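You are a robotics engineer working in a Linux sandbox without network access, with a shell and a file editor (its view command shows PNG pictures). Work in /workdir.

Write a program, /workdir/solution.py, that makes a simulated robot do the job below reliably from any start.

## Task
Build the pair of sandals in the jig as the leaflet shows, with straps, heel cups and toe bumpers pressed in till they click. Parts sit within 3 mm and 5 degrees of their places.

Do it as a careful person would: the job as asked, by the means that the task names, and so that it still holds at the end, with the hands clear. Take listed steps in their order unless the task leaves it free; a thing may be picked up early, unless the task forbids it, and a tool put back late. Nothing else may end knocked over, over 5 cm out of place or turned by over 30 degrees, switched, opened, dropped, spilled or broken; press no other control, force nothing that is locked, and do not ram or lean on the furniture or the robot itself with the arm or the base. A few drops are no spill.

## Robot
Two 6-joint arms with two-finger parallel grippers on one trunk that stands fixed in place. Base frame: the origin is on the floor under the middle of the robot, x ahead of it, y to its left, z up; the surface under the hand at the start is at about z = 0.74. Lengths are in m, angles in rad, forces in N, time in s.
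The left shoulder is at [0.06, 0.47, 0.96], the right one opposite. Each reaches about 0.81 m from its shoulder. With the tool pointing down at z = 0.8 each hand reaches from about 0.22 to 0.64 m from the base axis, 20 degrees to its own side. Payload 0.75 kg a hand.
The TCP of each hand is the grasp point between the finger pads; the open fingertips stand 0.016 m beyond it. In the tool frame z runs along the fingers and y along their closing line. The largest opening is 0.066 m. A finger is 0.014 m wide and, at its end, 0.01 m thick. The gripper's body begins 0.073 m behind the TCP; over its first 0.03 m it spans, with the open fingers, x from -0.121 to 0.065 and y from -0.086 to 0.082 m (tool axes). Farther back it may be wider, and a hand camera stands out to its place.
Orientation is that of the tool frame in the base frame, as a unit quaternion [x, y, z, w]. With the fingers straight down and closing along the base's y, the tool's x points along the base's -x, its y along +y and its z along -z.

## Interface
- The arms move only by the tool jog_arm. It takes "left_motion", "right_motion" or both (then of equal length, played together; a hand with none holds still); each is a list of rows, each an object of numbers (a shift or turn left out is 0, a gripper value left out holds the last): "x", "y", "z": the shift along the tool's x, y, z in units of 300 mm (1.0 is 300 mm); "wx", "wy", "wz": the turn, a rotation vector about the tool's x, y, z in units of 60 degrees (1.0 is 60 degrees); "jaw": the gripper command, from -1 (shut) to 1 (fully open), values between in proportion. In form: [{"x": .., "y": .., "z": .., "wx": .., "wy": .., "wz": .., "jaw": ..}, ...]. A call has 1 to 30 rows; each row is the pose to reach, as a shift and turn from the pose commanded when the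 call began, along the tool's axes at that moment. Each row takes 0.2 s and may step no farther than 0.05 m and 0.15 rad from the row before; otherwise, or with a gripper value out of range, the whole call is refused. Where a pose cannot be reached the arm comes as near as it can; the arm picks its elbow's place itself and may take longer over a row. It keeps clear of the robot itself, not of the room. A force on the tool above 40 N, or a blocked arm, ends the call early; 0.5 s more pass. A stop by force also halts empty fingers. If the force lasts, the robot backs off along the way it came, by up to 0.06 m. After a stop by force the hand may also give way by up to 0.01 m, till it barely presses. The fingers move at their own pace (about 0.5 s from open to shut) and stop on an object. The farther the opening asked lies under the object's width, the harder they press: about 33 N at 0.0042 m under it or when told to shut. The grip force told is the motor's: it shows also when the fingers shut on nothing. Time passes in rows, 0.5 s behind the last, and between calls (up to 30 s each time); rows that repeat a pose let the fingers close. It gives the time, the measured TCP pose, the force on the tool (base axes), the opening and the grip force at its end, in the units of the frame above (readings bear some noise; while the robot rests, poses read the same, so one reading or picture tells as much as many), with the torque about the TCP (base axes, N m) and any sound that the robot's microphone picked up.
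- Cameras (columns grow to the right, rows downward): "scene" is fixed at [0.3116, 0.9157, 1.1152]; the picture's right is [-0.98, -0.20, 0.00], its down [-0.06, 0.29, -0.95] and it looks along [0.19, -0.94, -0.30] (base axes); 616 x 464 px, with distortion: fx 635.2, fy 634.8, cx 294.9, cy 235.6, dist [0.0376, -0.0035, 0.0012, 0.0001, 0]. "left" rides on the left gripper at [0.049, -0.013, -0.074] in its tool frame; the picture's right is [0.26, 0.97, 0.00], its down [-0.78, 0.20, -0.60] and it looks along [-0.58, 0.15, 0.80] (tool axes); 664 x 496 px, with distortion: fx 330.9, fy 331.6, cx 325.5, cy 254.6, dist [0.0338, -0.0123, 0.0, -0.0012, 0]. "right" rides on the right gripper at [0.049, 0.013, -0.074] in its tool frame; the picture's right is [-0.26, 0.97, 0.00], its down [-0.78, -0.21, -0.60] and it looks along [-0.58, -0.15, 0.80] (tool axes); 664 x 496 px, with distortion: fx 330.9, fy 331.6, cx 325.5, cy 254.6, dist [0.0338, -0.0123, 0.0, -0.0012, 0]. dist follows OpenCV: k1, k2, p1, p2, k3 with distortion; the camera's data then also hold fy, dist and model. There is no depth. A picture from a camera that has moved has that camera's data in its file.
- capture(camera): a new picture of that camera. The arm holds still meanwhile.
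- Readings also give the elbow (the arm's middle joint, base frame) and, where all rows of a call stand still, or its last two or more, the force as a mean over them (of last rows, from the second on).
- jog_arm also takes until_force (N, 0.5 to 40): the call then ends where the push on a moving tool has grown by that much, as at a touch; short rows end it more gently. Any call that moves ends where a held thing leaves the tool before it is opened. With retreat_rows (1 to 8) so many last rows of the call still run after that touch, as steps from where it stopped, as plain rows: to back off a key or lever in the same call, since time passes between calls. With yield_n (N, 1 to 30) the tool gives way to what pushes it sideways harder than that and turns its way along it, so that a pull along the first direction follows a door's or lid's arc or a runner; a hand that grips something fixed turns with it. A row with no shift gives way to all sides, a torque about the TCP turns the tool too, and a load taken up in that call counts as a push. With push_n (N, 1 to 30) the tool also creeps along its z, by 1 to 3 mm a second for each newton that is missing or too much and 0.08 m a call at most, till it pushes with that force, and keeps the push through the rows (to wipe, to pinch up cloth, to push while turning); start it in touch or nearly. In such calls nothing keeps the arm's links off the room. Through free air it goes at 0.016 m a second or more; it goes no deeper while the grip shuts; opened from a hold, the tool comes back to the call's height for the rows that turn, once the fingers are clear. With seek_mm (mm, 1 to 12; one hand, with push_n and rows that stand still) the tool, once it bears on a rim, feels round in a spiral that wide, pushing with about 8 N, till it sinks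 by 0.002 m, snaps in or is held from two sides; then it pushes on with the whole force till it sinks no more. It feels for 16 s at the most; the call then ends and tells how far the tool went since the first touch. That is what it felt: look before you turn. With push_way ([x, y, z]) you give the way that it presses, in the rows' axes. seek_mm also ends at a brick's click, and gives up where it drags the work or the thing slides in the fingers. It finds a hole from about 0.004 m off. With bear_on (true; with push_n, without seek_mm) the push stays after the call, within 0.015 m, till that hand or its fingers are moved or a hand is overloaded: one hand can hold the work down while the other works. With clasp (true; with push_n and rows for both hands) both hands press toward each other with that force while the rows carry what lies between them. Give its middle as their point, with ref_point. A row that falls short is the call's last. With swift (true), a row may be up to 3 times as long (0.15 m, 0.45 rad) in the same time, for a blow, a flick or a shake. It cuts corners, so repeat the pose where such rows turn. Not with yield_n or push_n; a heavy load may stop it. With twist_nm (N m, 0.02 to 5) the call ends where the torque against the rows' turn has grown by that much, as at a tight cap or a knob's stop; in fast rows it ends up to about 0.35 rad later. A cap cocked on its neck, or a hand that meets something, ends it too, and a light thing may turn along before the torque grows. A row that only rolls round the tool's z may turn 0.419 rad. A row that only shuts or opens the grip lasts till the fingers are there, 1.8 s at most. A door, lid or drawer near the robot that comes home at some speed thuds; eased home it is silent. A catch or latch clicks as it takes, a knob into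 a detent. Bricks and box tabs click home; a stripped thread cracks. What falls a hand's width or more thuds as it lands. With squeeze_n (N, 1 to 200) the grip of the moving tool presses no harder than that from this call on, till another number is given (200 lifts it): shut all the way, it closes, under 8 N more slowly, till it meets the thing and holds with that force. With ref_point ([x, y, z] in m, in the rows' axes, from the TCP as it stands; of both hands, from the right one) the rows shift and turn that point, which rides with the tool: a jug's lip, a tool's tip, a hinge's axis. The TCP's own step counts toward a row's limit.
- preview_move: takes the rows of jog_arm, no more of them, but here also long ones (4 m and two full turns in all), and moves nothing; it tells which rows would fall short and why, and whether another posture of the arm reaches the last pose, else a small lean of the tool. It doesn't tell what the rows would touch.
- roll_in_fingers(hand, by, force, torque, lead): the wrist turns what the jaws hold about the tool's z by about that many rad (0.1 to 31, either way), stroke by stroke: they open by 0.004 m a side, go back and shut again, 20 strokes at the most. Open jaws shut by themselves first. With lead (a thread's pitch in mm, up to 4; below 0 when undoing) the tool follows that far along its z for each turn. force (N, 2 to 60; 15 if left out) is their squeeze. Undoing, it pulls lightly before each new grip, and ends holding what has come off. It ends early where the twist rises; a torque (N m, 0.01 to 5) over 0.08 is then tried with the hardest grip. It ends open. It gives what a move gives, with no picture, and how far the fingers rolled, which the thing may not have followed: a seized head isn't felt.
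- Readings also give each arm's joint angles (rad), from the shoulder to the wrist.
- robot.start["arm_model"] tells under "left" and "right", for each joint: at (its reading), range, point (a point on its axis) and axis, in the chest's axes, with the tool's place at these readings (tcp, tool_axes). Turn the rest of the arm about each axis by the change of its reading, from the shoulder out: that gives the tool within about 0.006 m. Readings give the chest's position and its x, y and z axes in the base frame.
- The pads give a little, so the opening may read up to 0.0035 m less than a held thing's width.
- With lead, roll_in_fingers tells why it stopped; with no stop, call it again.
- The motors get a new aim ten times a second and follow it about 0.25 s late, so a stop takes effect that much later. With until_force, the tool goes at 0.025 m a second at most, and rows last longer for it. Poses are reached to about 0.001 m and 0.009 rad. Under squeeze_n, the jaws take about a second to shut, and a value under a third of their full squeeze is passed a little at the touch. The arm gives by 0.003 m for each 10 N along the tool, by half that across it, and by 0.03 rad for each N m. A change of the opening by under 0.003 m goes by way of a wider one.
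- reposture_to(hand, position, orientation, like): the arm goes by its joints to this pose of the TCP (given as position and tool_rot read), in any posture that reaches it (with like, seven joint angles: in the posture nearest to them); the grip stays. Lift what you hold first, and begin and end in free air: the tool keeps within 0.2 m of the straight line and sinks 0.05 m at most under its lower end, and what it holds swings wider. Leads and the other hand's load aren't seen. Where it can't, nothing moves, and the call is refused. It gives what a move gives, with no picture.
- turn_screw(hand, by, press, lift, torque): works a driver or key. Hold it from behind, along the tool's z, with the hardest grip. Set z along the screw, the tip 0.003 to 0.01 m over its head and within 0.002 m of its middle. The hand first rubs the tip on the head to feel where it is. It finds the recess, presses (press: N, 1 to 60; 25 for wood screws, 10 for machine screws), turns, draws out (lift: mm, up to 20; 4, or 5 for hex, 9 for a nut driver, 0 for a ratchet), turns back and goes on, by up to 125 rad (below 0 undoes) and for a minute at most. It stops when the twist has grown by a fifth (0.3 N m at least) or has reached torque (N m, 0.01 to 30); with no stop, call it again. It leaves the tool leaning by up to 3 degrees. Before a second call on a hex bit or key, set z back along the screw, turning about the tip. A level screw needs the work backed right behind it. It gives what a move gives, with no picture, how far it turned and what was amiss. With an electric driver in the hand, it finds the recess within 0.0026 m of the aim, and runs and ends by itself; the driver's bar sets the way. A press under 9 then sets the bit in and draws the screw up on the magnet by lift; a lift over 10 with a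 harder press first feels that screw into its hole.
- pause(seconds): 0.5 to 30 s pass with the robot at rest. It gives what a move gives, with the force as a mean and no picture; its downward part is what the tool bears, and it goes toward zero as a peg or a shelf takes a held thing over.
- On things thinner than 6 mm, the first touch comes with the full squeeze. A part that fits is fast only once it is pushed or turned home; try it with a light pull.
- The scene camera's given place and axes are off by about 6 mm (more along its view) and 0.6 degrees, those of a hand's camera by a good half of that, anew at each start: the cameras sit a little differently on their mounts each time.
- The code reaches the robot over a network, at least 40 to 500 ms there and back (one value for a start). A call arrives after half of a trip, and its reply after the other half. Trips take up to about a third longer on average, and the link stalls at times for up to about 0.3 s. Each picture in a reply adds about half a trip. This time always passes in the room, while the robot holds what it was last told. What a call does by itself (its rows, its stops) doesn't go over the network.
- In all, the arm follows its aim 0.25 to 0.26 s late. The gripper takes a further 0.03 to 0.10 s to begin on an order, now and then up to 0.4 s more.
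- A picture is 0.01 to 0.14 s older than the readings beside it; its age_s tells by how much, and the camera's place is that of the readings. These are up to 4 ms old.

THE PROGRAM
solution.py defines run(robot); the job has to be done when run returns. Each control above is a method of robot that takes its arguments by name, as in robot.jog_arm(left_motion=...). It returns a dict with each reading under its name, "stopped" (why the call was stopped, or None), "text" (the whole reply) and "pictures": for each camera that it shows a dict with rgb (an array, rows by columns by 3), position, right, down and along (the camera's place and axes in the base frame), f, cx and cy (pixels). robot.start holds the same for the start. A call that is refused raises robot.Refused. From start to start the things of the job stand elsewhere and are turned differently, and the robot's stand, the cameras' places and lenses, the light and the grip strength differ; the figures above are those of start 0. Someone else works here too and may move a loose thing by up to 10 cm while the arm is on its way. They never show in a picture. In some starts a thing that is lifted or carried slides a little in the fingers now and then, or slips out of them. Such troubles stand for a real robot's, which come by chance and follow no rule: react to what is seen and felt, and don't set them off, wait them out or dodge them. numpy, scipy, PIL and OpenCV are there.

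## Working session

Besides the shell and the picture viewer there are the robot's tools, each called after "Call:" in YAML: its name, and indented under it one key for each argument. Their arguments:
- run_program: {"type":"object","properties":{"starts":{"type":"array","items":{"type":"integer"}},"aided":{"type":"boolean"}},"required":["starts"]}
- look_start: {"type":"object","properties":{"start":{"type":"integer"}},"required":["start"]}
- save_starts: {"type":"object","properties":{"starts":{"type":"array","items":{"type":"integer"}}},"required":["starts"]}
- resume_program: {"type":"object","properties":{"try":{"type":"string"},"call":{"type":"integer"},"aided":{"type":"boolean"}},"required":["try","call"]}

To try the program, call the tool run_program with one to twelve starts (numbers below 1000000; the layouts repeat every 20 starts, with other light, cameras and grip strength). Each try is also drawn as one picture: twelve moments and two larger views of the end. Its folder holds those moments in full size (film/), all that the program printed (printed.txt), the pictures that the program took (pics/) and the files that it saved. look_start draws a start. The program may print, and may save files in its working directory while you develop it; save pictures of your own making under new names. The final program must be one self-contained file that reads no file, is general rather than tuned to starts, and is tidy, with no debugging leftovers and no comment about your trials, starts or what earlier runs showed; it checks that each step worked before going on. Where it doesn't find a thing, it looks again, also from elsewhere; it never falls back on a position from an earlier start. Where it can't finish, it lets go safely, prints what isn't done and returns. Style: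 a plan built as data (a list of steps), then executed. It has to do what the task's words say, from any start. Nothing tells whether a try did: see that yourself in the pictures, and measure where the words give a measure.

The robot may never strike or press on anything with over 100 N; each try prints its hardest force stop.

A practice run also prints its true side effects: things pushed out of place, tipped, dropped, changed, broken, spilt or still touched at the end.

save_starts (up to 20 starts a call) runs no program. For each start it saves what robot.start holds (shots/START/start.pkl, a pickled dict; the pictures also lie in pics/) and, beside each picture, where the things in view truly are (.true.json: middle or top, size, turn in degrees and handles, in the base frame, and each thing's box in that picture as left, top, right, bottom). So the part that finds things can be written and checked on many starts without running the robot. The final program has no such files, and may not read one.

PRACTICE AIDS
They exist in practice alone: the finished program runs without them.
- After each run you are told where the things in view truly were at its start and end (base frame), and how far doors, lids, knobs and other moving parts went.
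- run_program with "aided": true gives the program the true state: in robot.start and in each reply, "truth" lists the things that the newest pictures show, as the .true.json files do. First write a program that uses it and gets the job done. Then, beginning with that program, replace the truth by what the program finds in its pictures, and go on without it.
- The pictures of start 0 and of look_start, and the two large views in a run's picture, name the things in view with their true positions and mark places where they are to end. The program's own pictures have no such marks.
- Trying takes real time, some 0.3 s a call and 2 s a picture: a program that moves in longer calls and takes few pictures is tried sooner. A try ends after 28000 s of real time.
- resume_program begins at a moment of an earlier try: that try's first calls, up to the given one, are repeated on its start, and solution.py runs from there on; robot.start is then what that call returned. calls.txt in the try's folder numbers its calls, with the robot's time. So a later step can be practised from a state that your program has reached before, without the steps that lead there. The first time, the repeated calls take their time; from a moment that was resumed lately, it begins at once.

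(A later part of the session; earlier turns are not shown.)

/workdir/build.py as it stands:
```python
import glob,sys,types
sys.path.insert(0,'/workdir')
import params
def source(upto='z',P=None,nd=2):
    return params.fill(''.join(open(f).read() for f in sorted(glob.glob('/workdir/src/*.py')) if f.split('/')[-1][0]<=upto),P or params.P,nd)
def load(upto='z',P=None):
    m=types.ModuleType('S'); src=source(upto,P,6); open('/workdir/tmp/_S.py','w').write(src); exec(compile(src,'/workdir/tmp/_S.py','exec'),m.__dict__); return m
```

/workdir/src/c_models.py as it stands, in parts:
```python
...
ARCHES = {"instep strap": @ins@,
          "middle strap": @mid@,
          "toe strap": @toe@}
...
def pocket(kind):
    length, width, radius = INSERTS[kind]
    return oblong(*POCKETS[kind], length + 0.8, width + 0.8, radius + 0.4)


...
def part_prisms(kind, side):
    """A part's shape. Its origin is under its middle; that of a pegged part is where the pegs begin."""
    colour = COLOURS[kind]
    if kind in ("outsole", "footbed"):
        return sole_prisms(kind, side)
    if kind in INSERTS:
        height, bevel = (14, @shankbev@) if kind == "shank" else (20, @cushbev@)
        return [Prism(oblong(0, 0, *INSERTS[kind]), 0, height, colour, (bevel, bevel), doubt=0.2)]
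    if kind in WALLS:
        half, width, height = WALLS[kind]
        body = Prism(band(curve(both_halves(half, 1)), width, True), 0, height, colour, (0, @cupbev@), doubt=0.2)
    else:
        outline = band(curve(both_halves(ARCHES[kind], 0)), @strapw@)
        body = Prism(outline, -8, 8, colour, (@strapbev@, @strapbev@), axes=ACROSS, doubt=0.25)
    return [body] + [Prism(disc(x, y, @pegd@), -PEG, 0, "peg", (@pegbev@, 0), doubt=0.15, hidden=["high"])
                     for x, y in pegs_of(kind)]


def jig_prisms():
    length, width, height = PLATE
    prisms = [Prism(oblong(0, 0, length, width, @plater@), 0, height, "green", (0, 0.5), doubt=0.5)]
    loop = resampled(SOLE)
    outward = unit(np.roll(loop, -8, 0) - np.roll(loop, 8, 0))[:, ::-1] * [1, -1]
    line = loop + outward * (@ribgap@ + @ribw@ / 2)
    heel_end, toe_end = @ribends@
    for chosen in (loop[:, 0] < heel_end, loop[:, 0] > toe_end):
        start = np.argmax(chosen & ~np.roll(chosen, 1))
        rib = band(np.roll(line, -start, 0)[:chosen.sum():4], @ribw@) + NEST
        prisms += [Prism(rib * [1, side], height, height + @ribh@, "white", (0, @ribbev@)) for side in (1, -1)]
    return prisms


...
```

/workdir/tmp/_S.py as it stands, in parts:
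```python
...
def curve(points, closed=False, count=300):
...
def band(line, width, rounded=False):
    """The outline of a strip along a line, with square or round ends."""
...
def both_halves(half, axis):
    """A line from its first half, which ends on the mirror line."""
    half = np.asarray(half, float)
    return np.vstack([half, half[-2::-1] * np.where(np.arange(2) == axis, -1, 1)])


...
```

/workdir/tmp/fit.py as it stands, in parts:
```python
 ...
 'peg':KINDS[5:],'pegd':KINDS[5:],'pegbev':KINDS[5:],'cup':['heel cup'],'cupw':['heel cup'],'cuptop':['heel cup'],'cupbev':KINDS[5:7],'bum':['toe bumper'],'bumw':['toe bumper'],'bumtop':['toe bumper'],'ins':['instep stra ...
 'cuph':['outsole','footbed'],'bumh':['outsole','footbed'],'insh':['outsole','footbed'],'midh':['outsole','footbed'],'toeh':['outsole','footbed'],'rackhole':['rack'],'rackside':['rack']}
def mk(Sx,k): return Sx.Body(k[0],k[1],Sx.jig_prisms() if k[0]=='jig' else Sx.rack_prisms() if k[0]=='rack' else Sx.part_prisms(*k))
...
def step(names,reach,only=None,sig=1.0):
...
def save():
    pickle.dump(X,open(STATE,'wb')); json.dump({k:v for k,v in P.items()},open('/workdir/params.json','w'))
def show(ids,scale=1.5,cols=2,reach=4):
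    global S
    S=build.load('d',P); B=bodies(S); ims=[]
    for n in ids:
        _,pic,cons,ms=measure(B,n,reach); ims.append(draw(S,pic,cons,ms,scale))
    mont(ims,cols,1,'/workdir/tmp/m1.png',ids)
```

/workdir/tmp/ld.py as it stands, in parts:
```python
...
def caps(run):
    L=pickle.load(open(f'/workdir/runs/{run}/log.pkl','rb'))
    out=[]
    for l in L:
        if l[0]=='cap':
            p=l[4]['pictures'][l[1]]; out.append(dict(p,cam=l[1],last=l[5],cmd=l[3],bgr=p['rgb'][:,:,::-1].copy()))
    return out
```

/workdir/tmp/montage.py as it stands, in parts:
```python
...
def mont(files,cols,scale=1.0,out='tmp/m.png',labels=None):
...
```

View /workdir/tmp/m2.png

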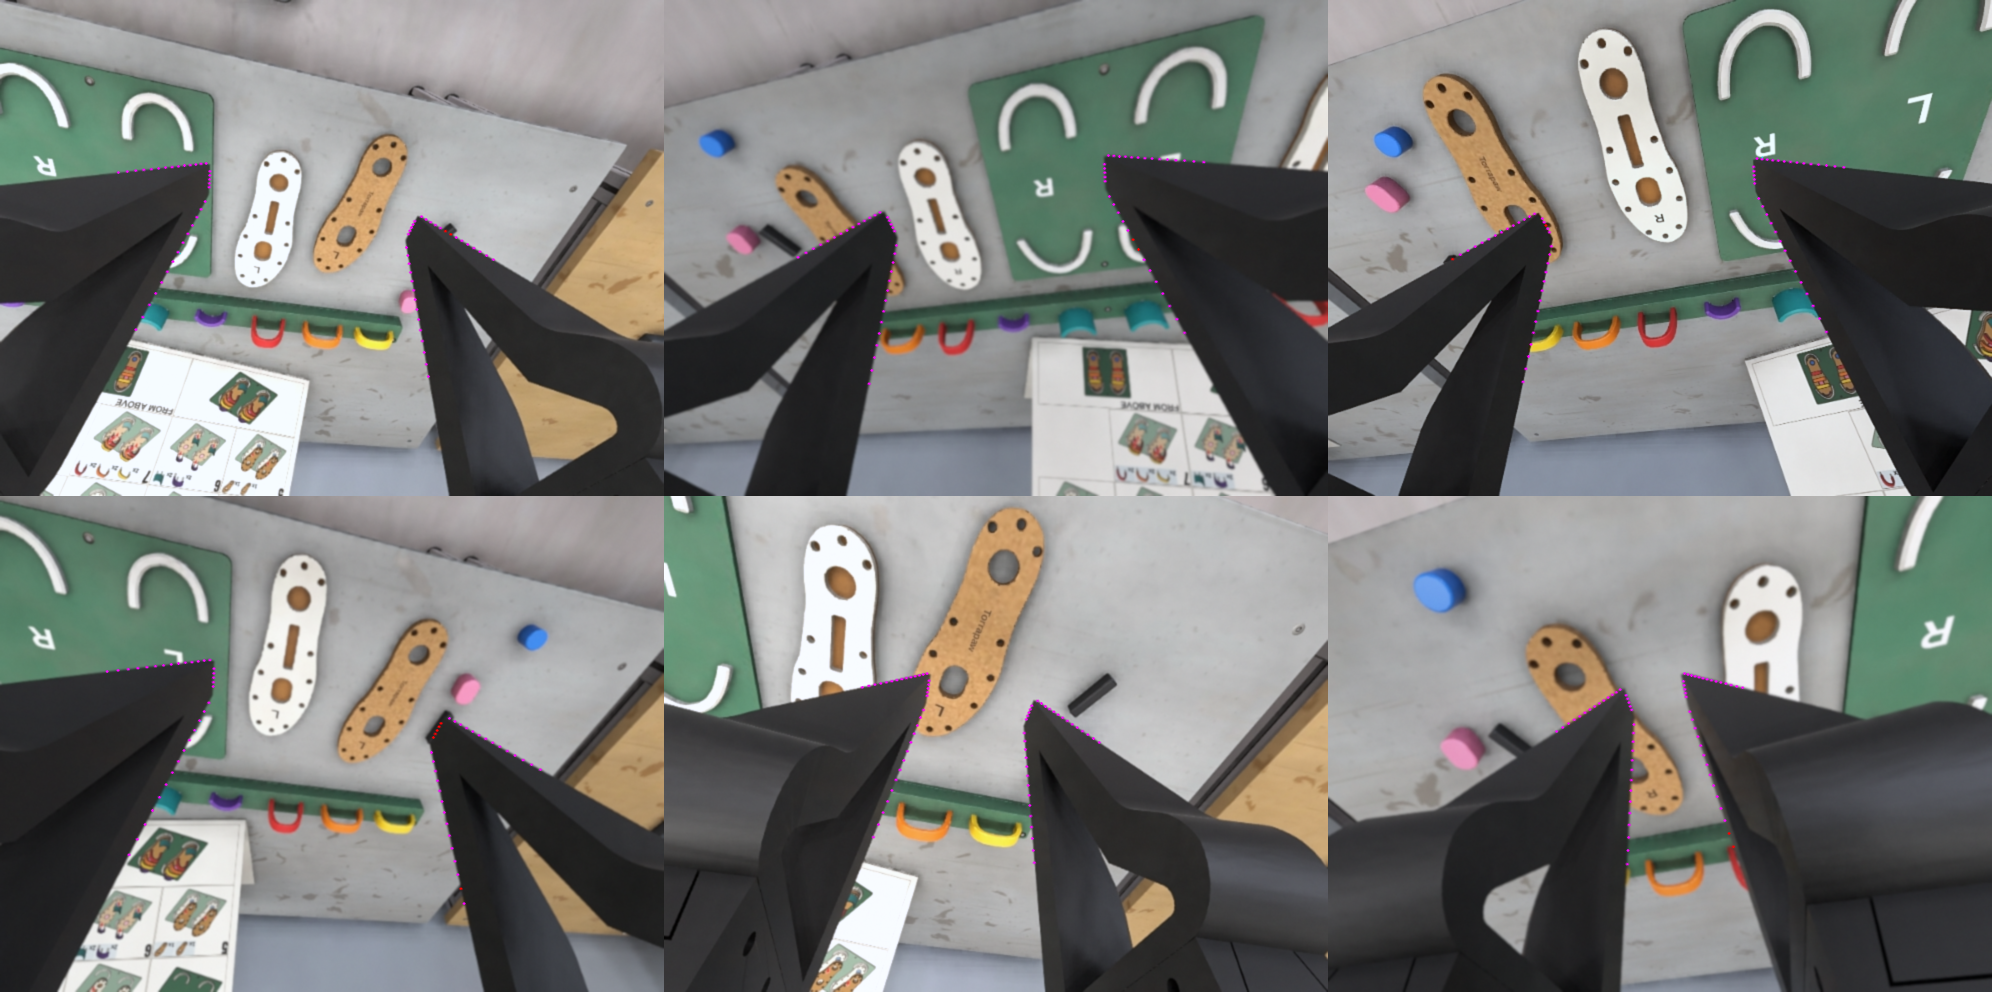

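```bash
cd /workdir; export OMP_NUM_THREADS=1 MALLOC_TRIM_THRESHOLD_=2000000000 MALLOC_MMAP_THRESHOLD_=2000000000
python - <<'E'
import json
P=json.load(open('params.json')); P['finger']=[(8.9,0.47,16.5),(-1.0,0.02,15.3),(19.2,25.2,-37),(-26.1,6.9,-55),(24,5,-48),(24,75,-48)]
json.dump(P,open('params.json','w'))
E
cd tmp; time python -c "
from fit import *
N=['nest','plate','ribgap','ribw','ribh','ribends','rack','slots','cupx','bumx','cuptop','bumtop','cupw','bumw','strapw','peg','pegd']
step(N,12); step(N,9); step(N,6); save(); show(['a3','a30','b19','b35'])
"
```

```text
reach 12 {'outsole': 0.25, 'footbed': 0.23, 'heel cup': 0.26, 'toe bumper': 0.21, 'instep strap': 0.59, 'jig': 0.43, 'rack': 0.15, 'middle strap': 0.44, 'toe strap': 0.37, 'heel cushion': 0.19, 'ball cushion': 0.27, 'shank': 0.25}
   nest (1.06, 61.0)
   plate (240.0, 234.7, 8.0)
   ribgap 1.17
   ribw 8.37
   ribh 6.0
   ribends (-60.38, 48.0)
   rack (844.0, 41.07, 21.71)
   slots (42.99, 125.92, 209.78, 293.46, 377.0)
   cupx 1.0
   bumx -1.0
   cuptop 34.13
   bumtop 18.08
   cupw 5.01
   bumw 5.16
   strapw 5.19
   peg 16.95
   pegd 5.74
reach 9 {'outsole': 0.24, 'footbed': 0.22, 'heel cup': 0.24, 'toe bumper': 0.2, 'instep strap': 0.58, 'jig': 0.38, 'rack': 0.13, 'middle strap': 0.42, 'toe strap': 0.35, 'heel cushion': 0.17, 'ball cushion': 0.26, 'shank': 0.25}
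   nest (1.37, 62.24)
   plate (239.63, 234.23, 8.79)
   ribgap 1.07
   ribw 8.56
   ribh 4.0
   ribends (-60.56, 50.0)
   rack (845.94, 41.05, 21.8)
   slots (42.95, 125.93, 209.75, 293.53, 377.66)
   cupx -0.59
   bumx -0.09
   cuptop 34.08
   bumtop 18.09
   cupw 4.96
   bumw 5.14
   strapw 5.15
   peg 17.11
   pegd 5.74
reach 6 {'outsole': 0.24, 'footbed': 0.22, 'heel cup': 0.22, 'toe bumper': 0.17, 'instep strap': 0.58, 'jig': 0.34, 'rack': 0.12, 'middle strap': 0.41, 'toe strap': 0.34, 'heel cushion': 0.18, 'ball cushion': 0.27, 'shank': 0.24}
   nest (1.54, 62.2)
   plate (239.18, 233.51, 9.11)
   ribgap 0.84
   ribw 8.81
   ribh 2.5
   ribends (-60.57, 51.12)
   rack (845.8, 40.96, 21.85)
   slots (42.96, 125.97, 209.66, 293.35, 377.42)
   cupx -0.66
   bumx -0.03
   cuptop 34.07
   bumtop 18.1
   cupw 4.95
   bumw 5.07
   strapw 5.03
   peg 17.31
   pegd 5.73
real	1m43.445s
user	1m23.180s
sys	0m15.860s
```

View /workdir/tmp/m1.png

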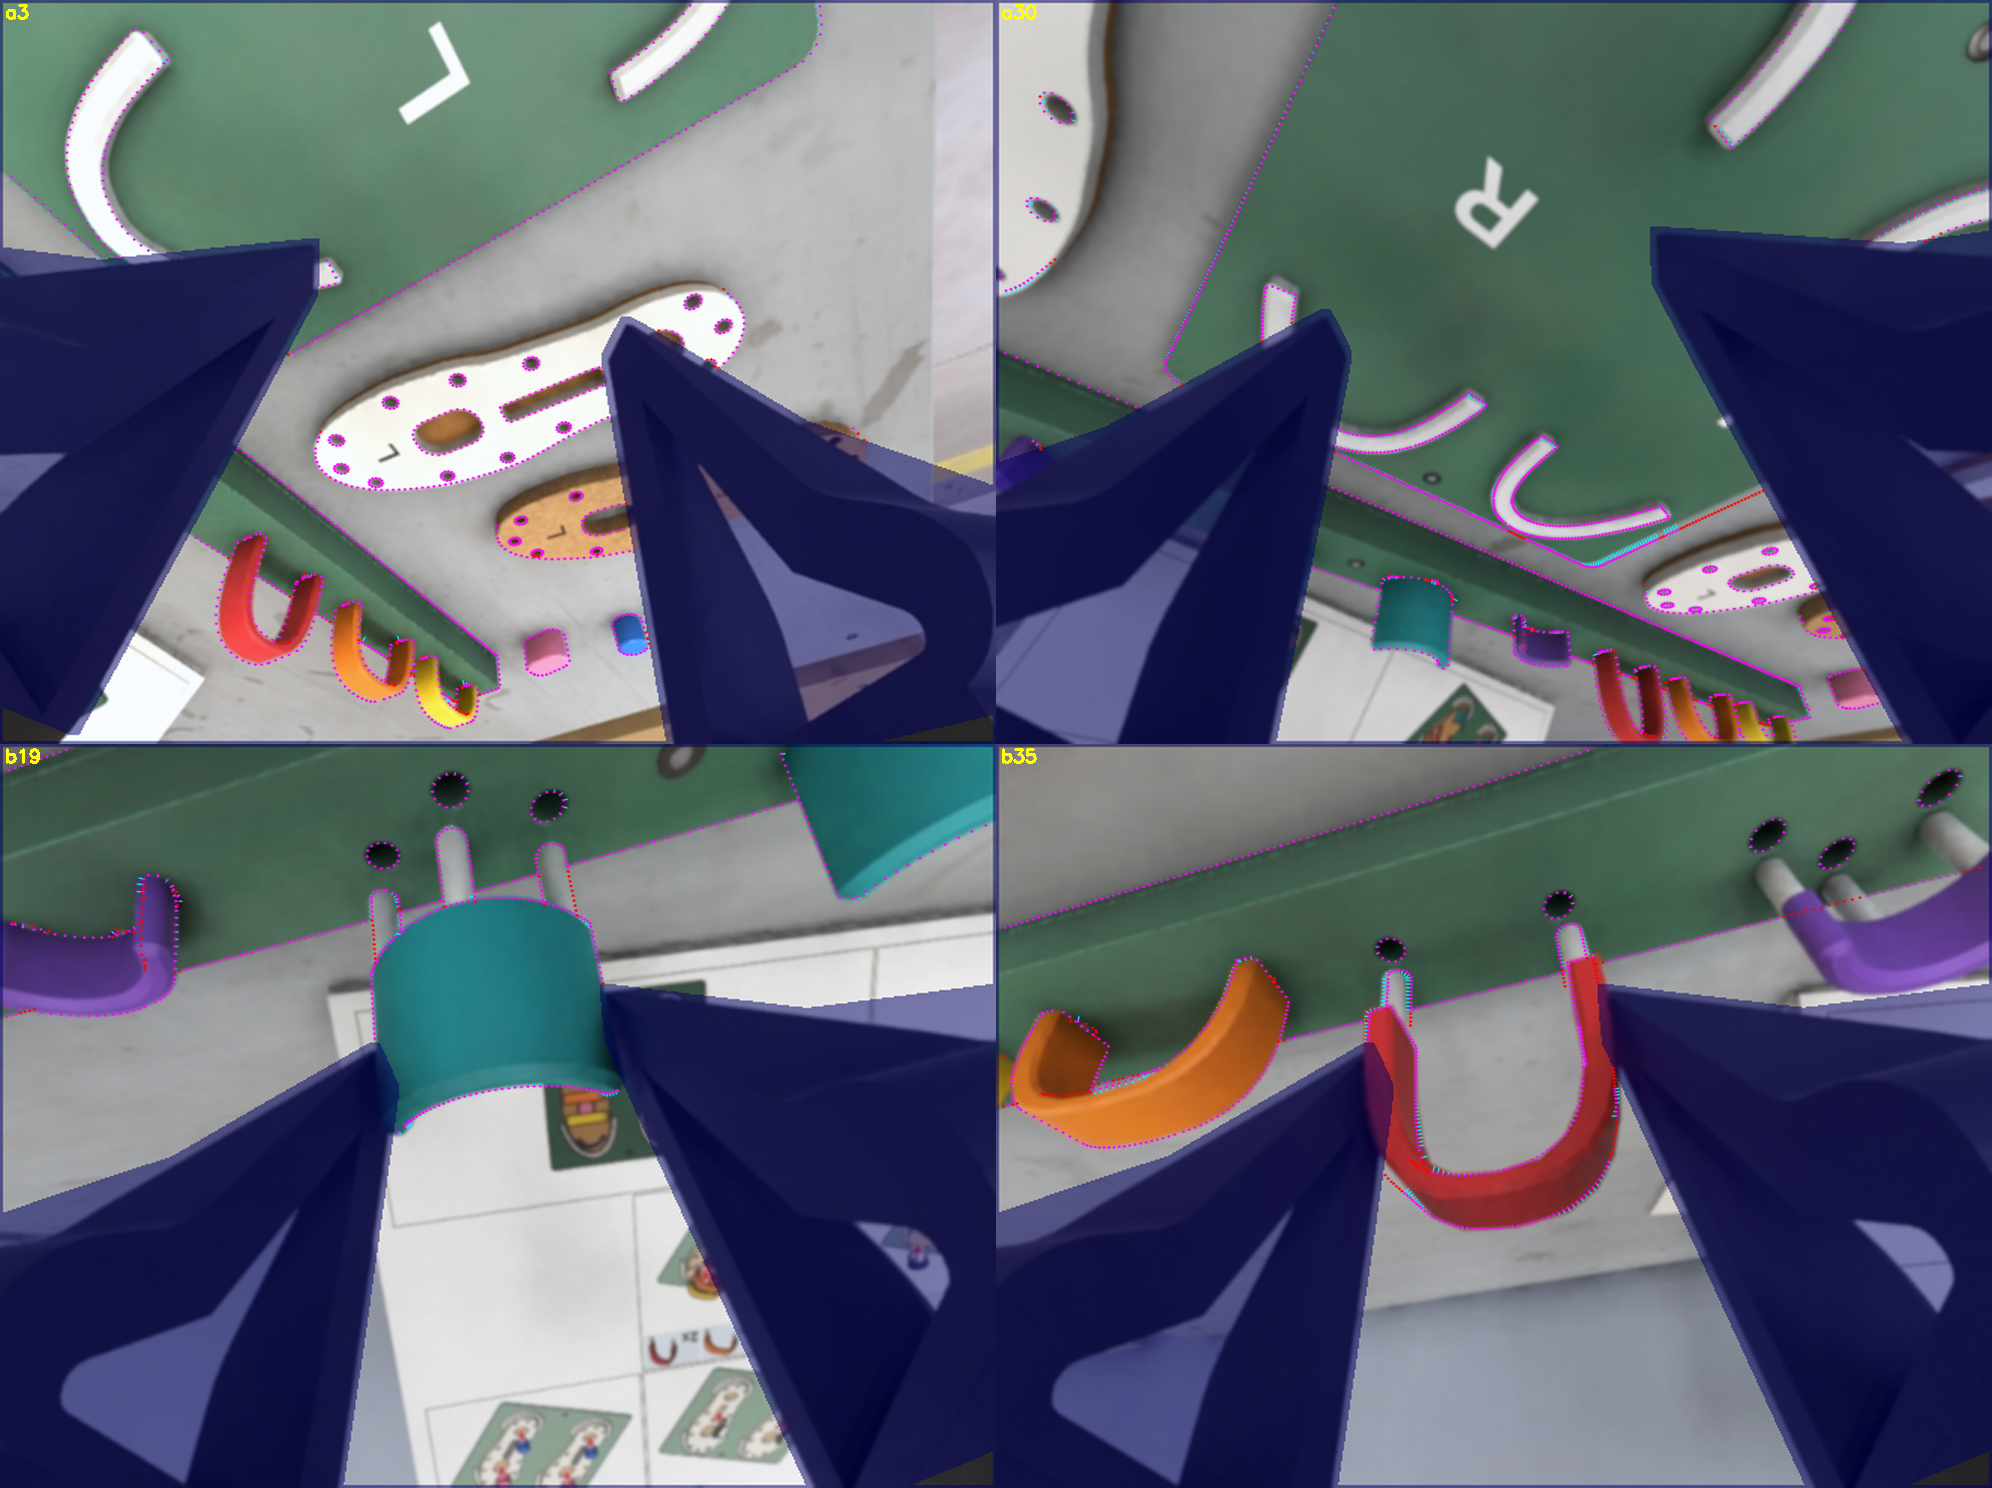

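```bash
cd /workdir; export OMP_NUM_THREADS=1 MALLOC_TRIM_THRESHOLD_=2000000000 MALLOC_MMAP_THRESHOLD_=2000000000
cd tmp; python - <<'E'
from off import *
C=caps('004_start0')
def cr(i,x,y,w,h,s=3): return cv2.resize(C[i]['bgr'][y:y+h,x:x+w],None,fx=s,fy=s,interpolation=cv2.INTER_CUBIC)
mont([cr(42,20,0,220,165),cr(42,360,0,220,165),cr(26,360,0,220,165),cv2.resize(C[10]['bgr'],(660,495)),cr(35,220,90,220,240,2),cr(40,210,110,240,200,2.5)],3,1,'m2.png')
E
```

```text
(no output)
```

View /workdir/tmp/m2.png

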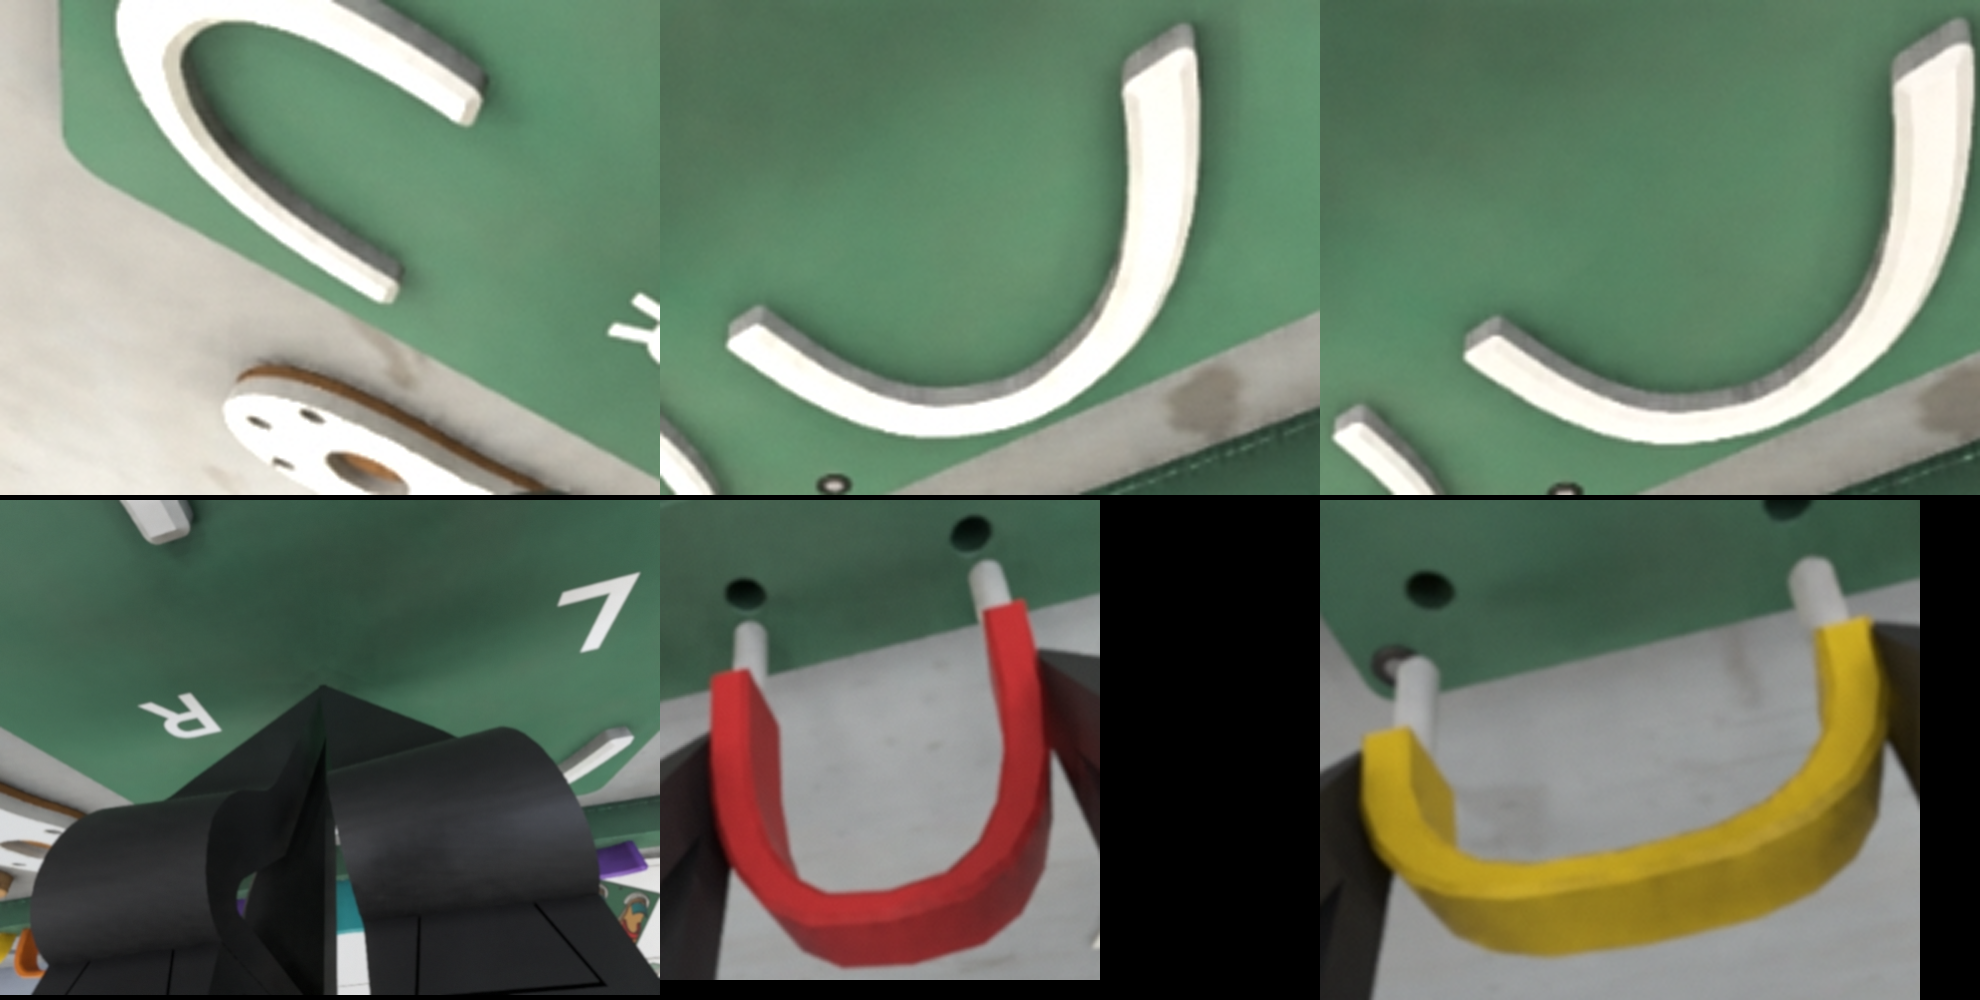

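```bash
cd /workdir; export OMP_NUM_THREADS=1 MALLOC_TRIM_THRESHOLD_=2000000000 MALLOC_MMAP_THRESHOLD_=2000000000
sed -i 's/height + @ribh@, "white"/height + @ribh@, "grey"/' src/c_models.py
python - <<'E'
import json
P=json.load(open('params.json')); P.update(plate=[239.5,234,5.0],ribh=6.5,ribw=8.0,ribgap=0.8)
json.dump(P,open('params.json','w'))
E
cd tmp; time python -c "
from fit import *
N=['nest','plate','plater','ribgap','ribw','ribh','ribbev','ribends','rack','rackbev','slots','cupx','bumx','cuptop','bumtop','cupw','bumw','strapw','peg','pegd','pegbev','cupbev','strapbev','cup','bum','ins','mid','toe','cushbev','shankbev','ballr']
step(N,8); step(N,6); step(N,4); save(); show(['a30','b16','b24','b35'])
" | tail -32
```

```text
reach 4 {'outsole': 0.21, 'footbed': 0.2, 'heel cup': 0.09, 'toe bumper': 0.09, 'instep strap': 0.17, 'jig': 0.17, 'rack': 0.09, 'middle strap': 0.22, 'toe strap': 0.17, 'heel cushion': 0.14, 'ball cushion': 0.11, 'shank': 0.12}
   nest (-0.54, 62.05)
   plate (244.05, 235.97, 5.27)
   plater 8.12
   ribgap 0.72
   ribw 9.02
   ribh 6.93
   ribbev 1.53
   ribends (-60.11, 52.83)
   rack (840.72, 39.01, 22.49)
   rackbev 0.01
   slots (43.14, 126.25, 209.38, 292.37, 375.7)
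   cupx -0.75
   bumx 0.06
   cuptop 33.66
   bumtop 17.87
   cupw 5.88
   bumw 5.72
   strapw 5.94
   peg 17.18
   pegd 5.6
   pegbev 1.62
   cupbev 1.94
   strapbev 1.27
   cup [(7.94, 19.8), (-0.61, 13.19), (-4.27, 6.33), (-5.1, 0.0)]
   bum [(-5.64, 18.47), (1.41, 13.41), (5.22, 7.27), (6.63, 0.0)]
   ins [(21.5, 0.0), (20.98, 14.51), (19.11, 28.21), (13.61, 39.68), (10.84, 42.0), (0.0, 44.07)]
   mid [(27.62, 0.0), (26.9, 12.73), (24.11, 23.1), (18.71, 30.05), (9.54, 33.89), (0.0, 34.64)]
   toe [(27.81, 0.0), (26.89, 9.66), (24.79, 16.21), (18.52, 22.27), (11.19, 24.57), (0.0, 25.26)]
   cushbev 1.35
   shankbev 1.27
   ballr 10.32
real	2m26.527s
user	2m20.490s
sys	0m2.512s
```

View /workdir/tmp/m1.png

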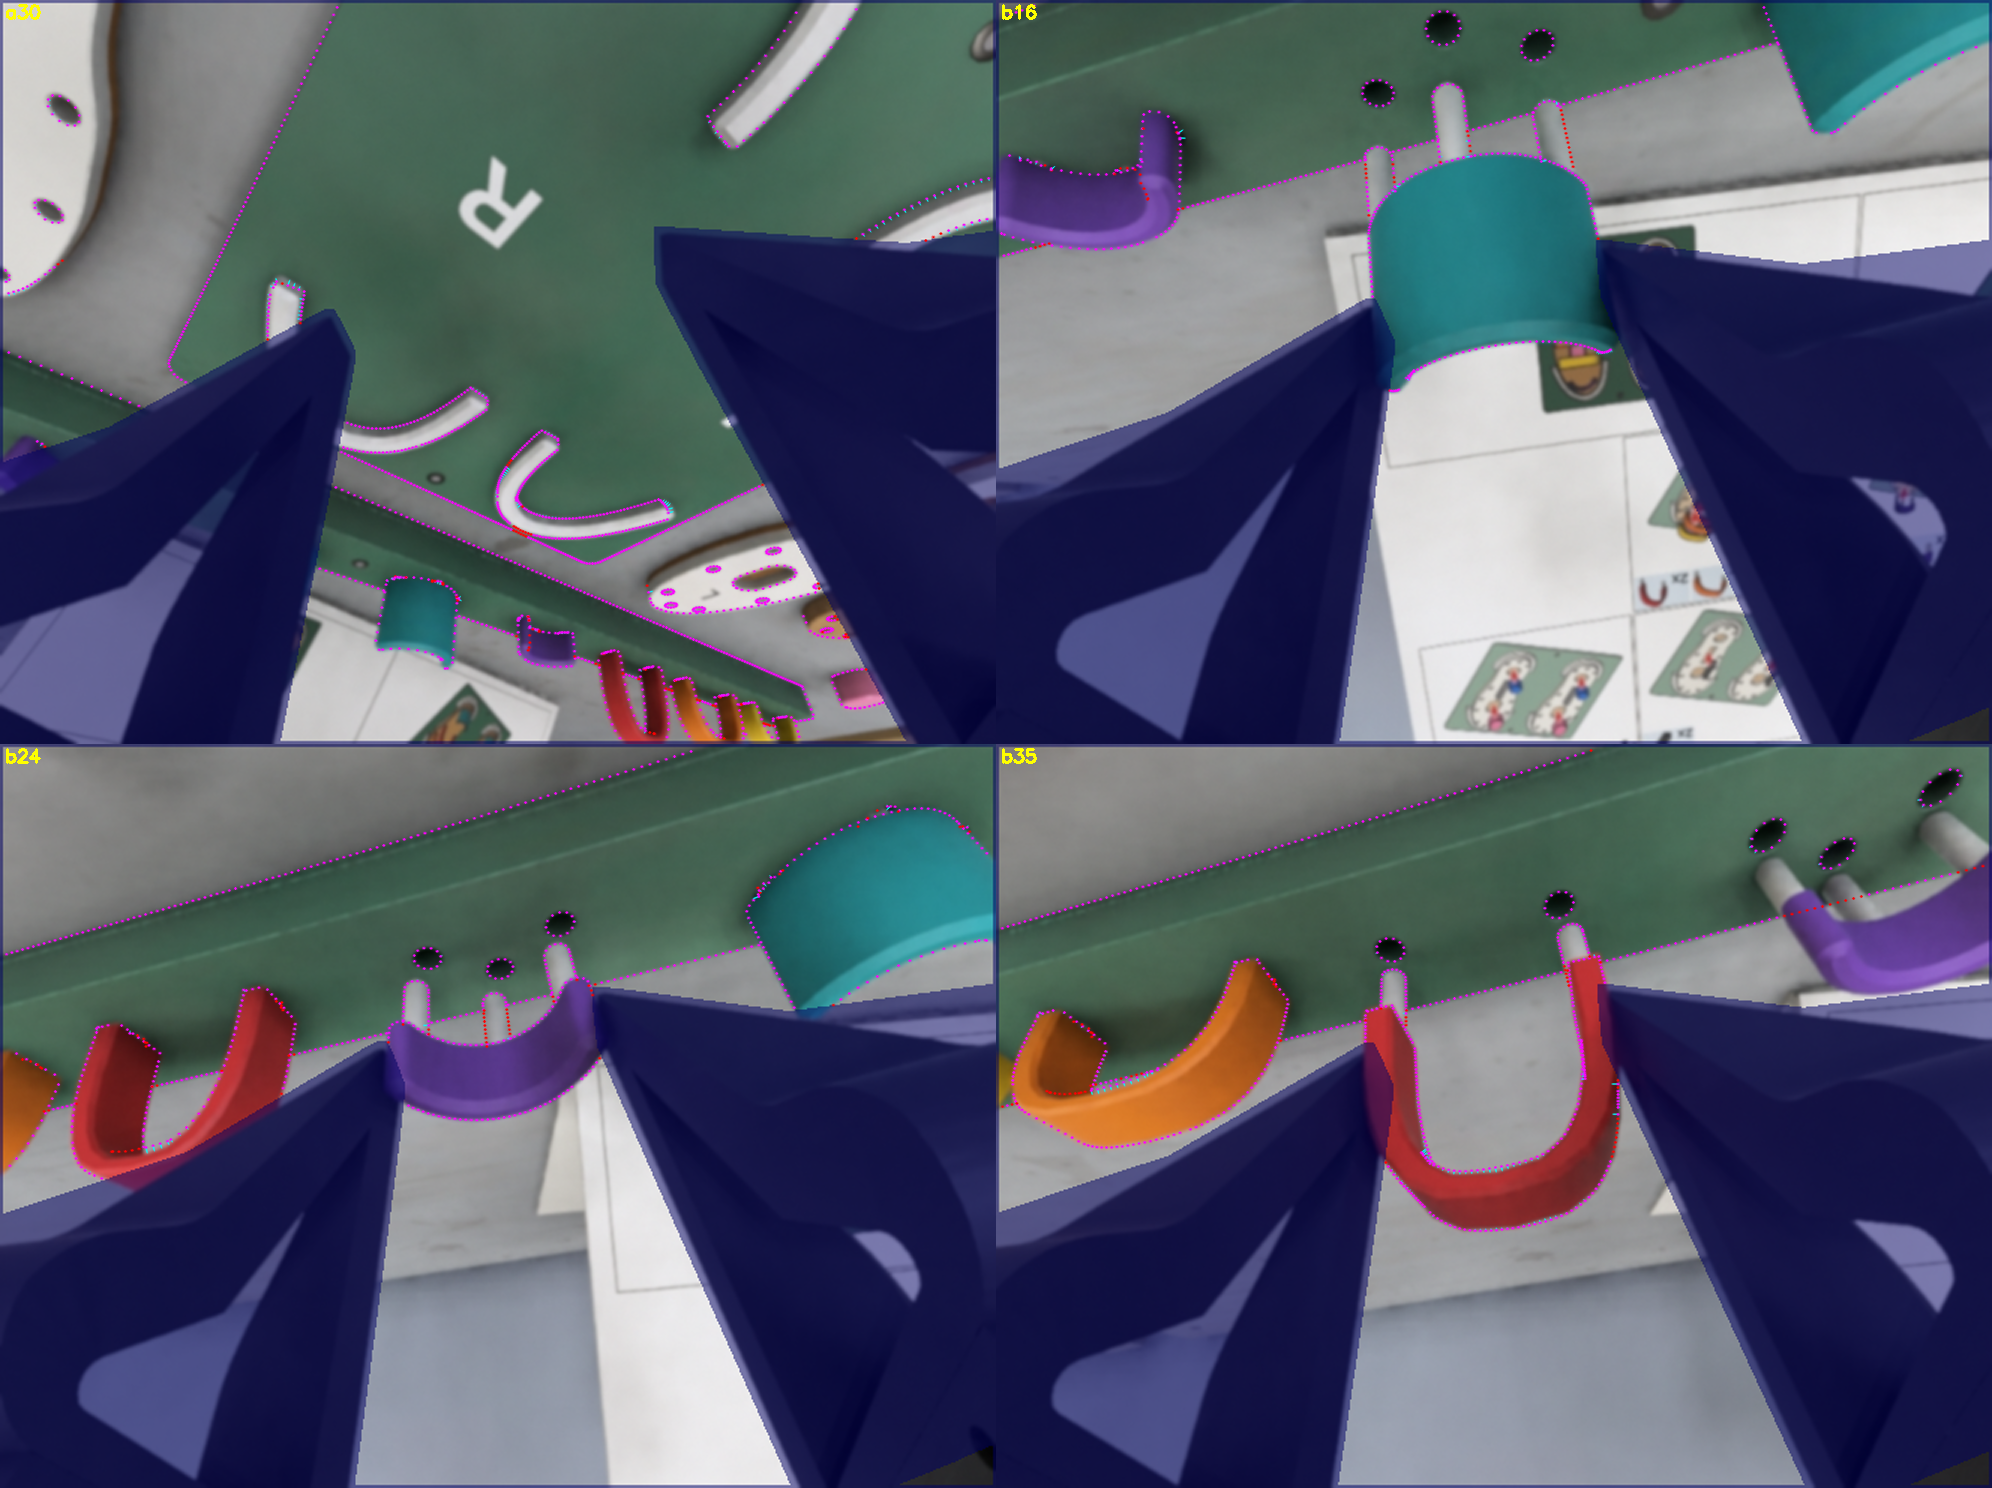

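```bash
cd /workdir; export OMP_NUM_THREADS=1 MALLOC_TRIM_THRESHOLD_=2000000000 MALLOC_MMAP_THRESHOLD_=2000000000
python - <<'E'
import json
P=json.load(open('params.json')); P.update(strapw=[6.4,5.0],rackbev=0.6,clear=0.8)
P['ins']=[(21.5, 0.0), (20.98, 14.51), (19.11, 28.21), (14.5, 38.8), (7.5, 43.2), (0.0, 44.07)]
P['rack'][2]=22.2
json.dump(P,open('params.json','w'))
s=open('src/c_models.py').read()
s=s.replace("""        outline = band(curve(both_halves(ARCHES[kind], 0)), @strapw@)
""","""        arch = curve(both_halves(ARCHES[kind], 0))
        outline = band(arch, np.interp(arch[:, 1:], (0, arch[:, 1].max()), @strapw@))
""")
s=s.replace("length + 0.8, width + 0.8, radius + 0.4)","length + @clear@, width + @clear@, radius + @clear@ / 2)")
open('src/c_models.py','w').write(s)
s=open('tmp/fit.py').read()
s=s.replace("'rackhole':['rack']","'clear':['outsole','footbed']")
open('tmp/fit.py','w').write(s)
E
cd tmp; time python -c "
from fit import *
N=['nest','plate','ribgap','ribw','ribh','ribbev','ribends','rack','slots','cupx','bumx','cuptop','bumtop','cupw','bumw','strapw','peg','pegd','pegbev','cupbev','strapbev','cup','bum','ins','mid','toe','sole','heel','shank','ball','hole','solebev','bedbev','clear','ballr']
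step(N,4); step(N,3);  save(); show(['a12','a44','a5','b40'],1.5)
" | tail -36
```

```text
reach 3 {'outsole': 0.11, 'footbed': 0.11, 'heel cup': 0.09, 'toe bumper': 0.08, 'instep strap': 0.15, 'jig': 0.11, 'rack': 0.11, 'middle strap': 0.17, 'toe strap': 0.15, 'heel cushion': 0.13, 'ball cushion': 0.11, 'shank': 0.12}
   nest (-0.92, 62.24)
   plate (243.91, 235.91, 5.36)
   ribgap 0.89
   ribw 9.07
   ribh 7.07
   ribbev 1.75
   ribends (-59.4, 53.03)
   rack (840.7, 39.35, 22.79)
   slots (43.09, 126.18, 209.24, 292.31, 375.65)
   cupx -1.25
   bumx -0.38
   cuptop 33.6
   bumtop 17.78
   cupw 5.96
   bumw 5.85
   strapw (6.61, 4.79)
   peg 17.53
   pegd 5.6
   pegbev 1.42
   cupbev 1.97
   strapbev 1.13
   cup [(7.88, 19.74), (-0.69, 13.11), (-4.22, 6.51), (-5.13, 0.0)]
   bum [(-5.53, 18.41), (1.32, 13.47), (5.12, 7.44), (6.58, 0.0)]
   ins [(21.56, 0.0), (20.94, 14.57), (19.23, 27.65), (14.15, 39.18), (8.24, 43.54), (0.0, 44.42)]
   mid [(27.66, 0.0), (26.86, 12.52), (24.19, 22.93), (18.85, 30.06), (9.54, 34.1), (0.0, 34.81)]
   toe [(27.82, 0.0), (26.79, 9.86), (24.85, 15.96), (18.36, 22.42), (11.16, 24.77), (0.0, 25.48)]
   sole [(-100.88, -0.12), (-97.97, 10.72), (-90.61, 18.9), (-79.82, 23.55), (-66.0, 25.54), (-50.02, 25.66), (-34.94, 25.51), (-19.92, 26.85), (-4.81, 29.28), (8.12, 31.8), (19.99, 33.0), (34.95, 32.05), (50.0, 30.17), (64.97, 25.5), (79.82, 18.85), (91.71, 10.57), (99.14, 0.58), (102.17, -9.1), (99.04, -20.24), (90.35, -29.05), (78.13, -33.97), (62.94, -36.71), (47.95, -37.79), (33.09, -36.6), (18.14, -34.64), (5.05, -30.55), (-9.93, -28.08), (-27.98, -26.22), (-46.85, -24.93), (-64.94, -26.02), (-79.74, -23.99), (-90.56, -19.48), (-97.92, -11.17)]
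   heel (-64.16, -0.21)
   shank (-15.2, 0.0)
   ball (36.8, -2.59)
   hole 6.35
   solebev 0.01
   bedbev 0.1
   clear 0.82
   ballr 10.32
real	3m1.344s
user	2m49.753s
sys	0m2.611s
```

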